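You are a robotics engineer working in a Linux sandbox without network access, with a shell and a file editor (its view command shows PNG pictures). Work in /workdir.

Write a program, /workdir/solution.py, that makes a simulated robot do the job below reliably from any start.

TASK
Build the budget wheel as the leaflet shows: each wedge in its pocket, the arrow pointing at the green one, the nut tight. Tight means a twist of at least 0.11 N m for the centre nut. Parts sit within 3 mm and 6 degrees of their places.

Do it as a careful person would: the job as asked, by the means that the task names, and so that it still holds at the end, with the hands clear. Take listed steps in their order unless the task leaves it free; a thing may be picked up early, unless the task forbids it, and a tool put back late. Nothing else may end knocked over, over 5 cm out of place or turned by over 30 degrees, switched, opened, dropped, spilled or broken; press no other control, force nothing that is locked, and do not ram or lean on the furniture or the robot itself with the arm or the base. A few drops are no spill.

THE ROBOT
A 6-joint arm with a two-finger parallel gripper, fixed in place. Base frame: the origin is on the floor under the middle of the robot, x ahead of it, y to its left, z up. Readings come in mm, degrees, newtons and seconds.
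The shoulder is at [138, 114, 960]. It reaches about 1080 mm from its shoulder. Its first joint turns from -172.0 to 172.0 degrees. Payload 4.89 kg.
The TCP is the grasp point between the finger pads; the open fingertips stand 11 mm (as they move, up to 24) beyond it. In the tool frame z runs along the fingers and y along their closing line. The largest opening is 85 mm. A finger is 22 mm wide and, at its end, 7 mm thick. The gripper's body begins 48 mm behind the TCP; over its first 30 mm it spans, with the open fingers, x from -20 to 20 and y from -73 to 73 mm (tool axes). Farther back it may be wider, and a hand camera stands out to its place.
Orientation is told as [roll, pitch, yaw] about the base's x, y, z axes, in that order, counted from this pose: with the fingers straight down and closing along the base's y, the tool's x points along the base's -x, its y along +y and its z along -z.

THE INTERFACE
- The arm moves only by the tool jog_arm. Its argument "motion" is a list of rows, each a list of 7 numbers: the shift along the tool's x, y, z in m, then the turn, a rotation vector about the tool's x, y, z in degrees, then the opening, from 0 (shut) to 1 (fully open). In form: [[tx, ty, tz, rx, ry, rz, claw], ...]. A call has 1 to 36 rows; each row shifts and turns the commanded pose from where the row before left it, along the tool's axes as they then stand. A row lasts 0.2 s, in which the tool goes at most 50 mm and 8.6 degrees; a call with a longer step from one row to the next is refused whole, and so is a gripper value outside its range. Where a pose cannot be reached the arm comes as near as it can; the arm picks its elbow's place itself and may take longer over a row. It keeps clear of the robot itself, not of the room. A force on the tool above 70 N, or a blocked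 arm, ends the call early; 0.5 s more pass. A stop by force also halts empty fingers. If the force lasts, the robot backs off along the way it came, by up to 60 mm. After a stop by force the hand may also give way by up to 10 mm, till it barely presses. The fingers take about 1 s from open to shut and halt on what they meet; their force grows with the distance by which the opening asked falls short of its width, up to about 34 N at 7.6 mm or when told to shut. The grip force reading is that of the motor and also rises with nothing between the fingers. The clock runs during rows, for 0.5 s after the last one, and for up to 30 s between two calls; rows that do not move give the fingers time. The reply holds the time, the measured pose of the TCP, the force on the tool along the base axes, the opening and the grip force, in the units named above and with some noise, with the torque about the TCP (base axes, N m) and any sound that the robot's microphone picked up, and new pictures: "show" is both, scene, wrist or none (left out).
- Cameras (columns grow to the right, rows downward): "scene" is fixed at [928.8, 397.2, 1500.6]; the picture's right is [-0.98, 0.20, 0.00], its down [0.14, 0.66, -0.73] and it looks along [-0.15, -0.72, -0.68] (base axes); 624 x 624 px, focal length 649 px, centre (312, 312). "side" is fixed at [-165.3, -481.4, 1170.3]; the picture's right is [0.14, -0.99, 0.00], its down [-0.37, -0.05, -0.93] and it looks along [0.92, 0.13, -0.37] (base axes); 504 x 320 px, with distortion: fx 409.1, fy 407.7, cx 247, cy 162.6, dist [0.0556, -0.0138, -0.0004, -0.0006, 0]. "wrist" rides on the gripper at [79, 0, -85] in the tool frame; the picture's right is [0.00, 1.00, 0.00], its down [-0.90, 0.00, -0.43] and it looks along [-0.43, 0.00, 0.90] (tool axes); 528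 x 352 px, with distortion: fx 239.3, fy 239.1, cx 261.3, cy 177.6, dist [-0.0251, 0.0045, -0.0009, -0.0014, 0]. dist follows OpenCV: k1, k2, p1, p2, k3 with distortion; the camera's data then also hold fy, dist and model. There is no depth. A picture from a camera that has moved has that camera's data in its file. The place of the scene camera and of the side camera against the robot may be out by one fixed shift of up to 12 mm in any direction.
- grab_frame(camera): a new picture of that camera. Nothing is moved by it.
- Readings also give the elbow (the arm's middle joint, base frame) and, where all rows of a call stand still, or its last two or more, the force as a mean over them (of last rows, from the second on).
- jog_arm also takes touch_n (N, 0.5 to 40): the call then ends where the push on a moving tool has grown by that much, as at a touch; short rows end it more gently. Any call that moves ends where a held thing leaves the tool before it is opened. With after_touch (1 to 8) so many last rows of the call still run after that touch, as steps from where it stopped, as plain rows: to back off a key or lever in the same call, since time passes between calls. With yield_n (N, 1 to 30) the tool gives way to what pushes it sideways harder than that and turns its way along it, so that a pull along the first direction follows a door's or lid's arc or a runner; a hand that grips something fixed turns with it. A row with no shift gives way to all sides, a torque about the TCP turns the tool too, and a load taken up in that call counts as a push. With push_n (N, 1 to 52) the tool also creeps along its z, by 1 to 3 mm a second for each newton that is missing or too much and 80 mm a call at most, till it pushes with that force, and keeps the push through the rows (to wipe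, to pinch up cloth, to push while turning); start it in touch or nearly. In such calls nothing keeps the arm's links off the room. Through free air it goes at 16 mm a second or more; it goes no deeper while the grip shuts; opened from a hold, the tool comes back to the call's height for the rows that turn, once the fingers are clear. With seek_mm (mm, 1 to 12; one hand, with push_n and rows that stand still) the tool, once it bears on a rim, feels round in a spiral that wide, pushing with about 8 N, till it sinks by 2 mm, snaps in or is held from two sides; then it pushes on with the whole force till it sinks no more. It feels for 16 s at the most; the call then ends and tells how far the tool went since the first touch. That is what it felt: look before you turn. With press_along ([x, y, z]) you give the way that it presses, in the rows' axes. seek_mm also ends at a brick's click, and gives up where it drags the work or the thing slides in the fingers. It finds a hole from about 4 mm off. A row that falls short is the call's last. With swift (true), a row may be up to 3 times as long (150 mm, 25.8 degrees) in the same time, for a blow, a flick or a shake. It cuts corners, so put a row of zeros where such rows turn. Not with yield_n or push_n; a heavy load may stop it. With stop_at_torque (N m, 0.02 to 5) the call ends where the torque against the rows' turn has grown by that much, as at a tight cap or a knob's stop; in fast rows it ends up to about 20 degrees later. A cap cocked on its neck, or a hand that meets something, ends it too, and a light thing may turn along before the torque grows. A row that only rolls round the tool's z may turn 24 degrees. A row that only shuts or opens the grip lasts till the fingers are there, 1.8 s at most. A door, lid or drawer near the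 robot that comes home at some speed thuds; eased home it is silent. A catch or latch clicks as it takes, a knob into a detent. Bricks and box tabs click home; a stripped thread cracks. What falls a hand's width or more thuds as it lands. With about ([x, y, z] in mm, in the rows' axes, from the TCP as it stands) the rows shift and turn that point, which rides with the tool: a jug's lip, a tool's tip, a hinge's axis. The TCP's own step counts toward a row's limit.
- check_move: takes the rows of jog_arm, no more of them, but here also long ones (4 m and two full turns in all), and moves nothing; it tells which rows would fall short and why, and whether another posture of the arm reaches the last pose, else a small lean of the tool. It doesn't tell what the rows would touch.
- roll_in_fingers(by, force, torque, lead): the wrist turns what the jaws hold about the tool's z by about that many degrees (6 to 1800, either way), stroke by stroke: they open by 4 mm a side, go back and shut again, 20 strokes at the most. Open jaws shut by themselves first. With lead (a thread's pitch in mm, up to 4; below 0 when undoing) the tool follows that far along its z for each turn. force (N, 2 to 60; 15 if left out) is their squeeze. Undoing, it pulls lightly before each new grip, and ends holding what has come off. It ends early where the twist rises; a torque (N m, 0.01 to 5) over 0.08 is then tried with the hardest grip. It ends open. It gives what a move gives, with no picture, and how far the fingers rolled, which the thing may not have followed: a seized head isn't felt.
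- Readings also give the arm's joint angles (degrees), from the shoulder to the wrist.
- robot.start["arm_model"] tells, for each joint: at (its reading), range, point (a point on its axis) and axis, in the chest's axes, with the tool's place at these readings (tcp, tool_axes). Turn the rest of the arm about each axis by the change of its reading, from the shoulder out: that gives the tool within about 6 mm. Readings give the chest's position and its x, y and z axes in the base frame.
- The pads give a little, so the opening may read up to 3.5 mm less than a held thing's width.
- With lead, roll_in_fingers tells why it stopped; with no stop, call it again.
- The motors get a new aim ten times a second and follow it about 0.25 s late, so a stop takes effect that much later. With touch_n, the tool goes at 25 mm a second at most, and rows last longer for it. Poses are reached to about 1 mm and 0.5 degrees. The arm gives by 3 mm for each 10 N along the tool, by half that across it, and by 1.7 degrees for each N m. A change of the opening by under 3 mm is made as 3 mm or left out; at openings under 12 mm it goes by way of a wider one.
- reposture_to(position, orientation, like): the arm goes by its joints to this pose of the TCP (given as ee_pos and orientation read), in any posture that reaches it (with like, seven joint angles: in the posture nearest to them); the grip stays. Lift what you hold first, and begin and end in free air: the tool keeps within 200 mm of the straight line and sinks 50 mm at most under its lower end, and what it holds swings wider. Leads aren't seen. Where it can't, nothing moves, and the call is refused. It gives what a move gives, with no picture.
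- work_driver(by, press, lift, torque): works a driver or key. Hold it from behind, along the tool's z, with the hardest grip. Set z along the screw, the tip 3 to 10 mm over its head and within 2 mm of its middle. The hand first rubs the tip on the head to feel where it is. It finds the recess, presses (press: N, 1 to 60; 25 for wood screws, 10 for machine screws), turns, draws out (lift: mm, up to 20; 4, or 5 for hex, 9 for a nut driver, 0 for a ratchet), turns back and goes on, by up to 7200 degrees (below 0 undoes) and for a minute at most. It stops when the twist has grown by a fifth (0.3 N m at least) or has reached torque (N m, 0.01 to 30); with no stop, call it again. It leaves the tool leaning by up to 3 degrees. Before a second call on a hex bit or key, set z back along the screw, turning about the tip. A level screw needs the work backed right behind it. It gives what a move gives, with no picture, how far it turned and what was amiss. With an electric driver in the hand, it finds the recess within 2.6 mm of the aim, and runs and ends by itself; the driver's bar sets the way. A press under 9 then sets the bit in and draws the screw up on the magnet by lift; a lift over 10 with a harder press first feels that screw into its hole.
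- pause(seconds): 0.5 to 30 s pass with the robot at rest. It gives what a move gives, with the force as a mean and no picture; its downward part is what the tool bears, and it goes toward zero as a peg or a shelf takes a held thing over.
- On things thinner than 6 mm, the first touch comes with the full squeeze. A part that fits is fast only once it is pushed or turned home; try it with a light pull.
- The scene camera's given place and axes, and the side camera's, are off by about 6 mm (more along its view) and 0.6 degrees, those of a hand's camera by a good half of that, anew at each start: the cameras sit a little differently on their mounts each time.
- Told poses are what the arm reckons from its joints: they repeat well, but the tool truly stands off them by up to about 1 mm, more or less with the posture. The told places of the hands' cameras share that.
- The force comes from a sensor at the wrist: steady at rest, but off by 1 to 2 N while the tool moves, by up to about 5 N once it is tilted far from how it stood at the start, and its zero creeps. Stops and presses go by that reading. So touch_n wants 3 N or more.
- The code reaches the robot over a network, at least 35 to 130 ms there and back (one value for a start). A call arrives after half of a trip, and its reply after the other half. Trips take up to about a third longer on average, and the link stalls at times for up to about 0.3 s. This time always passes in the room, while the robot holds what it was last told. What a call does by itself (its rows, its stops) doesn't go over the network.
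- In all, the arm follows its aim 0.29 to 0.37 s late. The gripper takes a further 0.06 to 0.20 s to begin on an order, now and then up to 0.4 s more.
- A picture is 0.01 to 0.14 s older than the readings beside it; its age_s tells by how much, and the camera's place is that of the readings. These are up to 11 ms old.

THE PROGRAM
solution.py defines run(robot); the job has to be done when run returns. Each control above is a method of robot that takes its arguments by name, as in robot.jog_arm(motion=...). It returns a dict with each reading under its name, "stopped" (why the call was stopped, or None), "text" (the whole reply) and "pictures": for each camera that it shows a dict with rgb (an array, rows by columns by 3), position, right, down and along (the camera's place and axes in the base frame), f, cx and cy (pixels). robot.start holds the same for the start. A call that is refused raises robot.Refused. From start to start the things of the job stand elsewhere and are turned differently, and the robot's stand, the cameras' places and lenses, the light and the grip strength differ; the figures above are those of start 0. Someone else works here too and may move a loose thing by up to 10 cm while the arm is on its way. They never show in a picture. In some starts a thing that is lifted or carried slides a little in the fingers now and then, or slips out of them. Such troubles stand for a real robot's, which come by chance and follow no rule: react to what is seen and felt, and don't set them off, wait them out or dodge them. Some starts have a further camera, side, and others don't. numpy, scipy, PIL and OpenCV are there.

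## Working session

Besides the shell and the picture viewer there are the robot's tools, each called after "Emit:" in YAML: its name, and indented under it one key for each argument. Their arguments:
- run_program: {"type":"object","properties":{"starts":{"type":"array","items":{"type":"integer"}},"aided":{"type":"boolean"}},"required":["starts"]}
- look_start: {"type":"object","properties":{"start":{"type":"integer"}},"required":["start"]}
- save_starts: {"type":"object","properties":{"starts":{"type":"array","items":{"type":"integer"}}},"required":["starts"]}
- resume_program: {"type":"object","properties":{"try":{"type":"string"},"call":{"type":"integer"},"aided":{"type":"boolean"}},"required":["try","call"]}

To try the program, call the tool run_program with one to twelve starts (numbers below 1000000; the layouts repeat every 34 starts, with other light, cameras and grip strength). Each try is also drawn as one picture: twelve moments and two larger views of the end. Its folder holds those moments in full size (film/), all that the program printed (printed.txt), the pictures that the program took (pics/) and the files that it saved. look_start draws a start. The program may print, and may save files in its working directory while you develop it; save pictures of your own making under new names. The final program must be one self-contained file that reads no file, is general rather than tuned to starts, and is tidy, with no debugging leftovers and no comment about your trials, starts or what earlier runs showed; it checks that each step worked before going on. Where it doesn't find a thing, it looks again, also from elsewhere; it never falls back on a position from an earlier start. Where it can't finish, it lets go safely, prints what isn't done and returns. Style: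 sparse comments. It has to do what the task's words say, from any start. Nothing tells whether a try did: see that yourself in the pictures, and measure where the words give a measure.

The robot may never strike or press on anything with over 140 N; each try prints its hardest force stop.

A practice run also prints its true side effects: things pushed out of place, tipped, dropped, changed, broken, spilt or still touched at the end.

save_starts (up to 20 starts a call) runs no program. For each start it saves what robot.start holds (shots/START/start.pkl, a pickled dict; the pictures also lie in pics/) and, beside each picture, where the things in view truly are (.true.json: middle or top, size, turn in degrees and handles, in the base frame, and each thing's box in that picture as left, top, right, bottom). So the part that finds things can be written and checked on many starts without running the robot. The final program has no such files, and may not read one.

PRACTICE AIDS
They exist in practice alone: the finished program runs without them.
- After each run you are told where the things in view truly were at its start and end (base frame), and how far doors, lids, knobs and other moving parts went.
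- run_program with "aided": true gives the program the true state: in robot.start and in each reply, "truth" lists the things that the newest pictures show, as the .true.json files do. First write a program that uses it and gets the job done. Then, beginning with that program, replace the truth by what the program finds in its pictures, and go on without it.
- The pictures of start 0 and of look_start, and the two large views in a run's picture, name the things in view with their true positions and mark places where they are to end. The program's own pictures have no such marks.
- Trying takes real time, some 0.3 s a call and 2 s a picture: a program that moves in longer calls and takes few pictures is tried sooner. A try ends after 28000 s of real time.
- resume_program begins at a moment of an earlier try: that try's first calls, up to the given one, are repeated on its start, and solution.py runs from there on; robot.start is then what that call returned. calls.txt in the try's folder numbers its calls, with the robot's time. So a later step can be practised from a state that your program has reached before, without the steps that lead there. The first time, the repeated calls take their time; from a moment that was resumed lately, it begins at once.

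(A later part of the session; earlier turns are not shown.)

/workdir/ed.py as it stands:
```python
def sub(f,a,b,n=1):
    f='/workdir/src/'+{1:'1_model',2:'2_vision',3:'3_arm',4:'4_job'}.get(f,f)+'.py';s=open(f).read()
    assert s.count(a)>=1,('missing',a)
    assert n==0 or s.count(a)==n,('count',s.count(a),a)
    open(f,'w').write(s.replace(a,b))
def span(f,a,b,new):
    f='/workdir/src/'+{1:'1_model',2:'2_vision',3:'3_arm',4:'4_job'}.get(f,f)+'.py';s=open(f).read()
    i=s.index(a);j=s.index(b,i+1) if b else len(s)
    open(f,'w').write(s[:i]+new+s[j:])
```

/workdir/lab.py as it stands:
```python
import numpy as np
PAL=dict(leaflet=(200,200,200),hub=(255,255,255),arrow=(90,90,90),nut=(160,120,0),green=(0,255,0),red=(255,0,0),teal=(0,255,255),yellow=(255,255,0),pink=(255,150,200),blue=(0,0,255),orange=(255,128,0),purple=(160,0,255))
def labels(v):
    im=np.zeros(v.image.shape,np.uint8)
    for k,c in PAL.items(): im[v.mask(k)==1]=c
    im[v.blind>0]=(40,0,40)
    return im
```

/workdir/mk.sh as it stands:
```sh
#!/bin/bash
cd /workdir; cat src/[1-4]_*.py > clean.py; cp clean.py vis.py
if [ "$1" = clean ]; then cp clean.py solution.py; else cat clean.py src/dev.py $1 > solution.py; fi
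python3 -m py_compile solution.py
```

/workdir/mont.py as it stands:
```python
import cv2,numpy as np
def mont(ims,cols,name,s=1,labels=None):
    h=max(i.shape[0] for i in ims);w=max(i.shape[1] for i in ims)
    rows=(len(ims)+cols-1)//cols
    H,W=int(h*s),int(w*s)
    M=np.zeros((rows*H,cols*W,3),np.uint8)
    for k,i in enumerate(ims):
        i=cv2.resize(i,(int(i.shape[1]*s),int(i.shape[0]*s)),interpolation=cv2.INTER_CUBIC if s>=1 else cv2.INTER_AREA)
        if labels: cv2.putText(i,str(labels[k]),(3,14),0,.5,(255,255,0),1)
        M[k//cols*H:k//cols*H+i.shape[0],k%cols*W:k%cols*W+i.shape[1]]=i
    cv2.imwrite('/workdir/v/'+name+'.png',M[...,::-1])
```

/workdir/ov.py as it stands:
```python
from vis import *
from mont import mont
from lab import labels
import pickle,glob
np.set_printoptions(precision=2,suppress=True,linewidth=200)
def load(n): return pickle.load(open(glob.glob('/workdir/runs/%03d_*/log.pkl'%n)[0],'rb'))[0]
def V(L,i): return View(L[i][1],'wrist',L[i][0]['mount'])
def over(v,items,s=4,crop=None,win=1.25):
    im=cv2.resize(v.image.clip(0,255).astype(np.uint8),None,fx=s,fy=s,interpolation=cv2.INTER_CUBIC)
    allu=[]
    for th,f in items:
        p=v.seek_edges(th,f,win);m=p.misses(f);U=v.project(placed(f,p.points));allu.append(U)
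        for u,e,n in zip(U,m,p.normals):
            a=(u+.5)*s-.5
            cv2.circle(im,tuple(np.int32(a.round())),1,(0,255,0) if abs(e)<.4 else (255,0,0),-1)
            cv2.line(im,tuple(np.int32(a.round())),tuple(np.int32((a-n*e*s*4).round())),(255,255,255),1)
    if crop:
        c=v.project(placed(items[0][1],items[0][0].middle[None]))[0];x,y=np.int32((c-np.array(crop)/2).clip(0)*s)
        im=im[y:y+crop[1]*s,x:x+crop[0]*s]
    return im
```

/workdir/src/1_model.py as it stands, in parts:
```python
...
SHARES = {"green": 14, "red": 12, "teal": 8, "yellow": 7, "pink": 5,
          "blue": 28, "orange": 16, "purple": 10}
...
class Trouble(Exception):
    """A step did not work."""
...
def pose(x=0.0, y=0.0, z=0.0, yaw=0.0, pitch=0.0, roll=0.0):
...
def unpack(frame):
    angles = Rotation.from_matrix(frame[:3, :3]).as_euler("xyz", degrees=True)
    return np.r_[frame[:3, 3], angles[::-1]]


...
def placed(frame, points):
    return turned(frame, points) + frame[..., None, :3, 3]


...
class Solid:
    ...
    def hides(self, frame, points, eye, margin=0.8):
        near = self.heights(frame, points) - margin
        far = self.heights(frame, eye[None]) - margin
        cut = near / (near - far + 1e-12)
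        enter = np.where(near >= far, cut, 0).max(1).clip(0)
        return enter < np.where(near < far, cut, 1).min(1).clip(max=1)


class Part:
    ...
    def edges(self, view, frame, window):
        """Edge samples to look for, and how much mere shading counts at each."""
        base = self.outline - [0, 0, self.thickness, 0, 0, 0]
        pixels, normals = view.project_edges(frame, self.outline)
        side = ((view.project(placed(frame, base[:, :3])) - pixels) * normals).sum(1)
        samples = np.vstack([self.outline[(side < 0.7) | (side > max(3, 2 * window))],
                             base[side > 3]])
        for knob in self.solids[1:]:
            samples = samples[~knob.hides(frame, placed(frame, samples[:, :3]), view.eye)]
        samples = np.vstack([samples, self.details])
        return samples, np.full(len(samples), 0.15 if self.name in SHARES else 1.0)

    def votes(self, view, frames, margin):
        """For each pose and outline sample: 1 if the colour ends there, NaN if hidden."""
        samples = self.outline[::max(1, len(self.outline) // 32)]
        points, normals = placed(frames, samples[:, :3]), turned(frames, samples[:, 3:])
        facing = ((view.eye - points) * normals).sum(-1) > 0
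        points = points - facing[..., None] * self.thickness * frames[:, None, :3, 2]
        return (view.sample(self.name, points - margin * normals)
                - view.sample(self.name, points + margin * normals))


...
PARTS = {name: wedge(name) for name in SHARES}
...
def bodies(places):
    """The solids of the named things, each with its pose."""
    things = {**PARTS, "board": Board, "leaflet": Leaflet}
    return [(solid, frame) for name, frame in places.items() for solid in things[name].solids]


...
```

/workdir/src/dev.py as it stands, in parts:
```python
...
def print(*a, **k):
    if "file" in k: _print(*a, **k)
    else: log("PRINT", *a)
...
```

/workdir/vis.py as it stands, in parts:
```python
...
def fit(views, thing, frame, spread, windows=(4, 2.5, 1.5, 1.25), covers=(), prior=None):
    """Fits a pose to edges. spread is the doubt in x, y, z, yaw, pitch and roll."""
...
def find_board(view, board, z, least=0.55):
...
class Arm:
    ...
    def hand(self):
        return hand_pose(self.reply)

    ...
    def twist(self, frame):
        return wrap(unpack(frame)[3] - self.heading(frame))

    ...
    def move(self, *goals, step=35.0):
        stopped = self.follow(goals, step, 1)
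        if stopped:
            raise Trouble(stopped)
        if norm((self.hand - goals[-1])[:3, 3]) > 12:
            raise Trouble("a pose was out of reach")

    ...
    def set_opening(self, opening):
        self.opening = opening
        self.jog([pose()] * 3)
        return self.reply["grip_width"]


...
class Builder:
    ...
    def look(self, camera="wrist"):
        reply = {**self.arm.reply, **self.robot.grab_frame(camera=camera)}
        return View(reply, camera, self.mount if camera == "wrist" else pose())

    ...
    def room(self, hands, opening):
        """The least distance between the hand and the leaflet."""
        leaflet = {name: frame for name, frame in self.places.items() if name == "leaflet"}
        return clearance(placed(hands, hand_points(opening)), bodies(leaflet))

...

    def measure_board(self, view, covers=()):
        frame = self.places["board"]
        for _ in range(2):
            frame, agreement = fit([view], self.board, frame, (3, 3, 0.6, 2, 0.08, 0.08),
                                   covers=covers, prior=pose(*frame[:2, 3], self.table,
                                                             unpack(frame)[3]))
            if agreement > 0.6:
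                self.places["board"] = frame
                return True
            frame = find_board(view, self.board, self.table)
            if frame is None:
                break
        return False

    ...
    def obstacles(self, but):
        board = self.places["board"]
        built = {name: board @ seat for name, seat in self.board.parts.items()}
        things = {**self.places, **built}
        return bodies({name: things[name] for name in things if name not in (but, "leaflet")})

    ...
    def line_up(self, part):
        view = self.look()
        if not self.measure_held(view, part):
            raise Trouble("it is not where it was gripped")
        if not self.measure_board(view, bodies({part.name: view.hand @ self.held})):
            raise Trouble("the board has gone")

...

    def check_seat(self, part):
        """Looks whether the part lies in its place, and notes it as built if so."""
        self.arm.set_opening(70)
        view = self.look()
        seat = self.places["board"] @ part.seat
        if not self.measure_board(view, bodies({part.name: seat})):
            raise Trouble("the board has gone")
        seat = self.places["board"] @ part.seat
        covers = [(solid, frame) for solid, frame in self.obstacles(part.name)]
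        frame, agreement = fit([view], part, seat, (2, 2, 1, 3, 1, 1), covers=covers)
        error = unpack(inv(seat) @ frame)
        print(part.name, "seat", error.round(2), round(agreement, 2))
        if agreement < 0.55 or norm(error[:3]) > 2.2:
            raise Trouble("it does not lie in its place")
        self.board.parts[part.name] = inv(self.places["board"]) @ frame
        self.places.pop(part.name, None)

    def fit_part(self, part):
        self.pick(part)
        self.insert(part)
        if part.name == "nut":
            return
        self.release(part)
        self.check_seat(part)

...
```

```bash
cd /workdir; cut -c1-170 $(ls -d runs/* | tail -1)/out.txt | tr -s ' ' | grep -v 'measure_part.*True' | tail -90
```

```text
[32 p15] calibrate [-1.6 5.76 -3.36 -0.09 0.28 -0.24] 740.59 vs true [ 0.4 0.5 0.6 -0.1] tilt 0
[43 p20] survey missing []
[50 p22] pick blue [ -0.26 0. -41.51 -99.97 0.11 0.08] 13.6 33.6 t 82.5
[52 p23] measure_held True 0.75 [ -1.38 -0.53 -40.71 -99.27 0.57 0.32] vs true [ 0.1 -1. 1.2 0.5] tilt 0
[52 p23] measure_board True 0.97 [ 654.12 -338.56 740.76 -123.07]
[55 p24] measure_held True 0.99 [ -0.63 -0. -40.8 -99.79 -0.03 0.13] vs true [-0.3 -1.2 1.3 -0.6] tilt 1
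[55 p24] measure_board True 0.95 [ 654.32 -338.5 741.08 -123.11]
[57 p24] rise 16.76 [ 0.07 0.3 16.76 0.33 -0.06 0.15] [0.0, 0.7, -1.0]
[58 p24] rise 0.06 [ 0.27 -0.45 0.06 0.33 -0.07 0.05] [-0.7, 0.4, 1.8]
[62 p25] measure_board True 0.96 [ 654.06 -338.43 740.87 -123.11]
[62 p25] PRINT blue seat [ 0.2 -0.4 0.05 0.21 -0.19 -0.14] 0.98
[70 p27] pick orange [ 0.19 0. -40.42 79.8 -0.13 -0.18] 13.6 33.7 t 118.7
[72 p28] measure_held True 0.98 [ 0.09 0.17 -41.03 79.71 -0.39 -0.34] vs true [-0.4 -0.2 0.3 -0.4] tilt 0
[72 p28] measure_board True 0.98 [ 654.19 -338.65 740.67 -123.11]
[75 p29] measure_held True 0.94 [ -0.21 0.53 -40.95 79.82 -0.11 -0.39] vs true [-0.4 0.4 0.3 0. ] tilt 0
[75 p29] measure_board True 0.98 [ 653.96 -338.66 740.72 -123.06]
[76 p29] rise 17.09 [-0.46 -0.02 17.09 0.09 0.32 0.12] [0.3, 0.3, -0.1]
[77 p29] rise -0.21 [-0.41 -0.11 -0.21 0.09 0.32 0.12] [0.5, 0.5, 0.8]
[81 p30] measure_board True 0.98 [ 654.24 -338.6 740.48 -123.07]
[81 p30] PRINT orange seat [-0.42 0.91 2.18 -0.63 1.17 0.62] 0.82
[81 p30] TROUBLE ['fit_part:orange', 'check_seat:orange'] it does not lie in its place
[81 p30] PRINT Not done: it does not lie in its place
[81 p30] END 136.8
```

```bash
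cd /workdir; python3 -c "
from ov import *
L=load(8);p=PARTS['blue'];ims=[]
v=V(L,23);ims.append(over(v,[(p,v.hand@L[25-1][0]['held'])],3,(260,200)))
p=PARTS['orange']
v=V(L,29);ims.append(over(v,[(p,v.hand@L[29][0]['held'])],3,(260,200)))
v=V(L,30);f=L[30][0]['places']['board']@p.seat;ims.append(over(v,[(p,f)],5,(156,120)))
ch=v.image-(v.image@v.wood)[...,None]*v.wood;v.image=ch*2.5+128;ims.append(over(v,[(p,f)],5,(156,120)))
mont(ims,2,'a')
"
```

```text
(no output)
```

View /workdir/v/a.png

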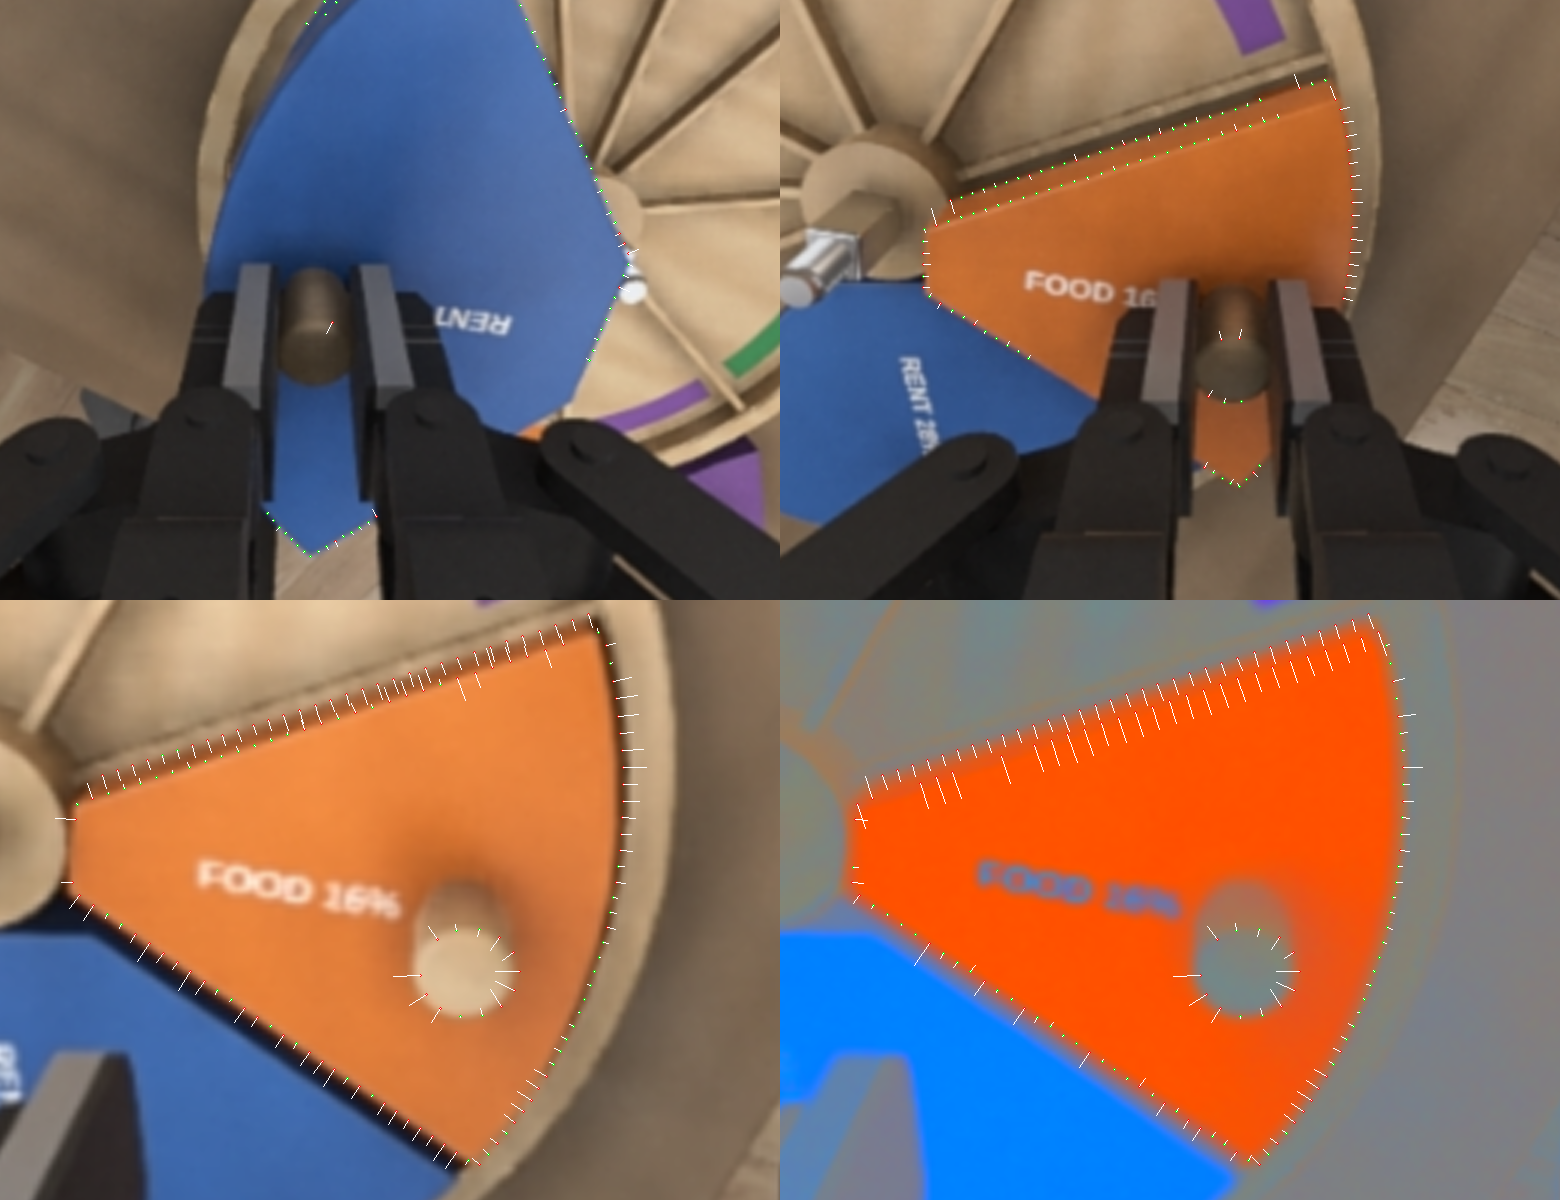

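```bash
cd /workdir; python3 - <<'EOF'
from ed import *
span(1,"        samples = np.vstack([self.outline[(side < 0.7)","    def votes",'''        crease = self.outline[side > max(3, 2.5 * window)]
        samples = np.vstack([crease, self.outline[side < 0.3], base[side >= 0.3], self.details])
        shading = np.full(len(samples), 0.15 if self.name in SHARES else 1.0)
        shading[:len(crease)] = 1
        seen = np.ones(len(samples), bool)
        for knob in self.solids[1:]:
            seen = ~knob.hides(frame, placed(frame, samples[:, :3]), view.eye)
            seen[-len(self.details):] = True
        return samples[seen], shading[seen]

''')
span(4,"    def check_seat","    def fit_part",'''    def turn_aside(self, by):
        """Turns the hand on the spot, to the side with more room."""
        def merit(hand):
            return min(25, self.room(hand, self.arm.opening)) - abs(self.arm.twist(hand)) / 30

        turns = [turn for turn in (-by, by) if abs(self.arm.twist(self.arm.hand) + turn) < 165]
        self.arm.move(max(self.arm.hand @ pose(yaw=turns), key=merit))

    def check_seat(self, part):
        """Looks whether the part lies in its place, and notes it as built if so."""
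        self.arm.set_opening(80)
        views = [self.look()]
        self.turn_aside(60)
        views.append(self.look())
        seat = self.places["board"] @ part.seat
        if not self.measure_board(views, bodies({part.name: seat})):
            raise Trouble("the board has gone")
        seat = self.places["board"] @ part.seat
        frame, agreement = fit(views, part, seat, (2, 2, 0.4, 3, 0.3, 0.3), (2.5, 1.5, 1.25),
                               covers=self.obstacles(part.name))
        error = unpack(inv(seat) @ frame)
        print(part.name, "seat", error.round(2), round(agreement, 2))
        if agreement < 0.55 or norm(error[:3]) > 2.5:
            raise Trouble("it does not lie in its place")
        self.board.parts[part.name] = inv(self.places["board"]) @ frame
        self.places.pop(part.name, None)

''')
sub(4,"def measure_board(self, view, covers=()):","def measure_board(self, views, covers=()):")
sub(4,"fit([view], self.board, frame, (3, 3,","fit(views, self.board, frame, (3, 3,")
sub(4,"            frame = find_board(view, self.board, self.table)\n            if frame is None:\n                break\n        return False","            frame = find_board(views[-1], self.board, self.table)\n            if frame is None:\n                break\n        return False")
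sub(4,"self.measure_board(view, bodies","self.measure_board([view], bodies")
EOF
./mk.sh; cat > last.sh <<'EOF'
#!/bin/bash
cut -c1-190 $(ls -d /workdir/runs/${1}* | tail -1)/out.txt | tr -s ' '
EOF
chmod +x last.sh
```

```text
(no output)
```

Emit:
run_program:
  starts: [0]
  aided: true

```text
start 0: the program ran to its end; ended at 354 s after 203 calls; force stops 0; side effects: none; picture: runs/009_start0/film.png
truly, at the start (base frame, mm): round budget board middle [654.0, -285.0, 772.0], turned -123.0 degrees; blue wedge middle [575.0, -704.0, 757.0], turned -137.0 degrees; orange wedge middle [882.0, -187.0, 757.0], turned 40.0 degrees; purple wedge middle [496.0, -392.0, 757.0], turned 25.0 degrees; green wedge middle [457.0, -582.0, 757.0], turned -23.0 degrees; red wedge middle [878.0, -21.0, 757.0], turned 160.0 degrees; teal wedge middle [602.0, -570.0, 757.0], turned 54.0 degrees; yellow wedge middle [796.0, -100.0, 757.0], turned -37.0 degrees; pink wedge middle [377.0, -480.0, 757.0], turned 167.0 degrees; hub disc middle [988.0, -58.0, 745.0], turned 53.0 degrees; pointer arrow middle [597.0, -477.0, 745.0], turned -138.0 degrees; centre nut middle [678.0, -599.0, 748.0], turned -38.0 degrees
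truly, at the end (base frame, mm): round budget board middle [654.0, -285.0, 772.0], turned -123.0 degrees; blue wedge middle [676.0, -233.0, 775.0], turned 68.0 degrees; orange wedge middle [607.0, -254.0, 775.0], turned 147.0 degrees; purple wedge middle [600.0, -298.0, 775.0], turned -166.0 degrees; green wedge middle [623.0, -332.0, 775.0], turned -123.0 degrees; red wedge middle [668.0, -339.0, 775.0], turned -76.0 degrees; teal wedge middle [697.0, -321.0, 775.0], turned -40.0 degrees; yellow wedge middle [709.0, -298.0, 775.0], turned -13.0 degrees; pink wedge middle [710.0, -277.0, 775.0], turned 9.0 degrees; hub disc middle [988.0, -58.0, 745.0], turned 53.0 degrees; pointer arrow middle [597.0, -477.0, 745.0], turned -138.0 degrees; centre nut middle [678.0, -599.0, 748.0], turned -38.0 degrees; wheel leaflet middle [1070.0, -243.0, 873.0], turned -135.0 degrees; box leaflet middle [1381.0, 69.0, 873.0], turned -135.0 degrees
```

```bash
cd /workdir; ./last.sh | grep -v 'measure_part.*True\|measure_board True 0.9\|rise 16' | tail -70
```

```text
[16 p7] calibrate [-1.57 5.6 -3.58 -0.1 0.28 -0.3 ] 740.75 vs true [ 0.2 0.3 0.8 -0.2] tilt 0
[27 p12] survey missing [] leaflet vs true [ 5.1 -1.4 0.8 -0. ] tilt 0
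[34 p14] pick blue [ -0.68 0. -40.83 -60.25 0.32 -0.16] 14.0 33.5 t 56.4
[36 p15] measure_held True 0.99 [ -1.42 0.05 -40.65 -60.14 0.45 -0.16] vs true [-1.1 -0.5 0.5 -0.3] tilt 0
[36 p15] measure_board True 1.0 [ 654.03 -285.36 740.96 -123.17]
[38 p16] measure_held True 1.0 [ -1.23 0.2 -40.8 -60.22 0.41 -0.13] vs true [-1.2 -0.5 0.2 -0.4] tilt 0
[43 p16] settle 5 [-0.25 0.07 0.84 -0.07 0.08 -0.15]
[43 p16] rise 17.84 [-0.13 -0.29 17.84 -0.07 -0.09 -0.14] [0.7, 0.2, -0.3]
[44 p16] rise -0.56 [ 0.1 -0.5 -0.56 -0.07 0.08 -0.04] [0.4, 1.0, 2.7]
[50 p18] PRINT blue seat [-0.05 -0.77 -0.34 0.09 -0.19 -0.03] 0.97
[57 p20] pick orange [ -0.35 0. -41.63 80.4 -0.11 -0.09] 13.6 33.7 t 97.5
[59 p21] measure_held True 0.98 [ -0.43 0.5 -42.19 80.31 -0.39 -0.28] vs true [-0.5 0.4 0.8 -0.1] tilt 0
[62 p22] measure_held True 0.97 [ -0.57 0.35 -41.85 80.27 -0.1 -0.29] vs true [-0.4 1.1 0.8 -0.2] tilt 0
[64 p22] rise -0.12 [-0.23 0.07 -0.12 -0.04 0.16 0. ] [0.1, 0.5, 2.4]
[70 p24] PRINT orange seat [-0.23 0.32 0.45 -0. 0.1 -0.1 ] 0.91
[77 p26] pick purple [ 0.24 0. -41.18 80.17 -0.27 -0.36] 13.6 33.5 t 130.6
[79 p27] measure_held True 0.96 [ -0.06 0.53 -40.87 80.05 -0.21 -0.7 ] vs true [ 0.1 0.9 0.1 -0.5] tilt 0
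[82 p28] measure_held True 0.95 [ 0.14 0.55 -40.96 80.18 -0.38 -0.88] vs true [0. 1.2 0.5 0.1] tilt 0
[83 p28] rise 17.88 [-0.03 -0.3 17.88 0.06 0.02 0.02] [0.4, 0.5, 0.2]
[84 p28] rise -0.22 [-0.66 0.17 -0.22 0.06 0.02 0.02] [0.2, 0.5, 1.2]
[90 p30] PRINT purple seat [-0.5 0.23 -0.12 -0.04 0.07 -0.12] 0.98
[97 p32] pick green [ -0.01 0. -41.23 79.72 0.08 -0.12] 13.6 33.8 t 168.6
[99 p33] measure_held True 1.0 [ 0.08 0.27 -41.27 79.67 -0.1 -0.33] vs true [-0. 0.4 0. -0.3] tilt 0
[102 p34] measure_held True 1.0 [ -0.06 0.16 -41.07 79.69 0.01 -0.29] vs true [ 0.3 -0.2 0.5 -0.2] tilt 0
[104 p34] rise -0.72 [ 0.06 0.3 -0.72 0.01 -0.17 0.22] [-0.1, 0.5, 1.3]
[110 p36] PRINT green seat [-0.02 0.16 -0.18 0.05 0.12 0.09] 0.98
[117 p38] pick red [ 0.07 0. -40.8 99.81 0.04 0.3 ] 13.6 33.7 t 205.4
[119 p39] measure_held True 0.99 [ 0.61 0.3 -41.06 99.86 0.14 0.49] vs true [ 0.9 -0.5 0.2 -0.5] tilt 0
[122 p40] measure_held True 0.98 [ 0.33 0.41 -41.15 99.74 0.23 0.68] vs true [ 0.8 -0.6 0.6 -0.6] tilt 0
[132 p40] settle 10 [ 0.25 -0.09 0.62 -0.12 0.06 -0.24]
[132 p40] rise 17.62 [-0.29 -0.16 17.62 -0.12 0.22 0.1 ] [0.1, 0.5, -0.2]
[133 p40] rise -0.38 [ 0.16 0.02 -0.38 -0.12 0.21 0.2 ] [0.1, 0.5, 0.5]
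[139 p42] PRINT red seat [ 0.06 -0.08 -0.33 0.07 -0.08 -0.29] 0.92
[147 p44] pick teal [ -0.57 0. -41.17 100.04 0.03 -0.2 ] 13.6 33.2 t 255.7
[149 p45] measure_held True 0.86 [ -0.41 0.5 -41.18 99.87 -0.16 -0.32] vs true [ 0.5 -1.1 0.8 0.4] tilt 0
[151 p46] measure_held True 0.91 [ -0.52 0.41 -41.16 100.12 -0.32 -0.44] vs true [ 0.1 -0.3 0.8 -0.4] tilt 0
[151 p46] measure_board True 0.89 [ 654.39 -285.11 740.63 -123.12]
[152 p46] rise 17.16 [-0.12 -0.38 17.16 0.23 -0.14 -0.24] [0.3, 0.2, 0.3]
[153 p46] rise -0.14 [ 0.13 -0.35 -0.14 0.23 -0.24 -0.26] [0.2, 0.3, 1.0]
[159 p48] PRINT teal seat [-0. -0.3 -0.31 -0. 0.04 -0.11] 0.96
[166 p50] pick yellow [ 0.13 0. -42.18 -79.9 -0. 0.02] 13.6 33.9 t 289.2
[168 p51] measure_held True 0.83 [ 0.42 0. -42.19 -79.69 -0.26 0.26] vs true [-0.2 -0.7 0.5 -0.1] tilt 0
[168 p51] measure_board True 0.89 [ 654.14 -285.24 740.87 -123.07]
[171 p52] measure_held True 0.89 [ 0.26 -0.22 -42.05 -80.16 -0.24 0.6 ] vs true [ 0.1 -0.1 0.3 -0.7] tilt 0
[171 p52] measure_board True 0.89 [ 654.23 -285.29 741.05 -123.07]
[172 p52] rise 17.26 [-0.27 -0.06 17.26 -0.09 0.3 0.04] [-0.1, 0.5, -0.3]
[173 p52] rise -0.14 [-0.6 -0.42 -0.14 -0.09 0.3 0.04] [0.4, 0.7, 0.8]
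[179 p54] PRINT yellow seat [-0.17 -0.42 -0.49 -0.29 -0.16 0.16] 0.96
[186 p56] pick pink [ -0.25 0. -41.18 -90.1 0.1 0.01] 14.0 33.9 t 322.1
[188 p57] measure_held True 0.88 [ -0.37 -0.1 -40.98 -89.83 0.3 0.06] vs true [0.1 0. 0.6 0.4] tilt 0
[188 p57] measure_board True 0.88 [ 654.28 -285.15 740.98 -123.1 ]
[191 p58] measure_held True 0.93 [ -0.07 -0.09 -40.81 -89.94 0.22 0.27] vs true [ 0.4 -0. 1.4 0.3] tilt 0
[191 p58] measure_board True 0.89 [ 654.34 -285.05 741.04 -123.07]
[196 p58] rise -0.08 [ 0.18 0.22 -0.08 0.13 0.14 0.14] [0.3, 0.4, 2.7]
[202 p60] measure_board True 0.86 [ 654.14 -285.22 740.7 -123.02]
[202 p60] PRINT pink seat [ 0.23 -0.12 -0.35 -0.1 -0.26 0.07] 0.98
[203 p60] TROUBLE ['fit_part:hub', 'pick:hub', 'approach:hub'] a pose was out of reach
[203 p60] PRINT Not done: a pose was out of reach
[203 p60] END 353.6
```

```bash
cd /workdir; ls src runs; tail -2 runs/009_start0/calls.txt | cut -c1-300; grep 'hub disc \[' runs/003_start0/printed.txt | cut -c1-200| tail -4; python3 -c "
import json,numpy as np
for i in range(34):
  T=json.load(open(f'shots/{i}/pics/000_scene.true.json'))['things']
  r=[(t['name'].split()[0],int(np.hypot(t['centre'][0]-60,t['centre'][1]))) for t in T if 'leaf' not in t['name']]
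  r=[x for x in r if x[1]>905]
  if r:print(i,r,end='; ')
"
```

```text
runs:
003_start0
004_start0
005_start0
006_start0
007_start0
008_start0
009_start0

src:
1_model.py
2_vision.py
3_arm.py
4_job.py
dev.py
202 349.4 s grab_frame
203 353.6 s jog_arm
hub disc [988. -58. 870.] [  0.   0. -45.] -> [971.1, -53.2, 869.4] [0.1, 0.0, -44.8] None 51.0 [-11.8, 77.4, 0.0, 3.9, 81.4, 89.9, 32.9]
hub disc [988. -58. 780.] [  0.   0. -45.] -> [982.4, -56.7, 799.9] [0.3, -0.3, -45.2] None 52.3 [-11.9, 82.1, 0.0, 4.6, 87.2, 89.9, 33.3]
hub disc [988. -58. 780.] [  0.   0. -75.] -> [984.0, -57.0, 787.3] [0.4, -0.4, -64.0] None 53.6 [-11.8, 83.6, 0.0, 3.4, 87.5, 90.1, 52.2]
hub disc [988. -58. 780.] [  0.   0. -15.] -> [984.8, -58.0, 781.8] [0.4, -0.4, -28.9] None 55.5 [-12.0, 83.9, 0.0, 3.5, 87.9, 89.7, 16.9]
0 [('hub', 929)]; 4 [('hub', 994)]; 6 [('blue', 967), ('teal', 912), ('centre', 920)]; 13 [('blue', 965), ('centre', 968)]; 15 [('red', 913)]; 16 [('centre', 909)]; 21 [('red', 948), ('centre', 907)]; 25 [('hub', 937)]; 27 [('hub', 941)]; 28 [('hub', 924)]; 33 [('hub', 967), ('centre', 915)]; 
```

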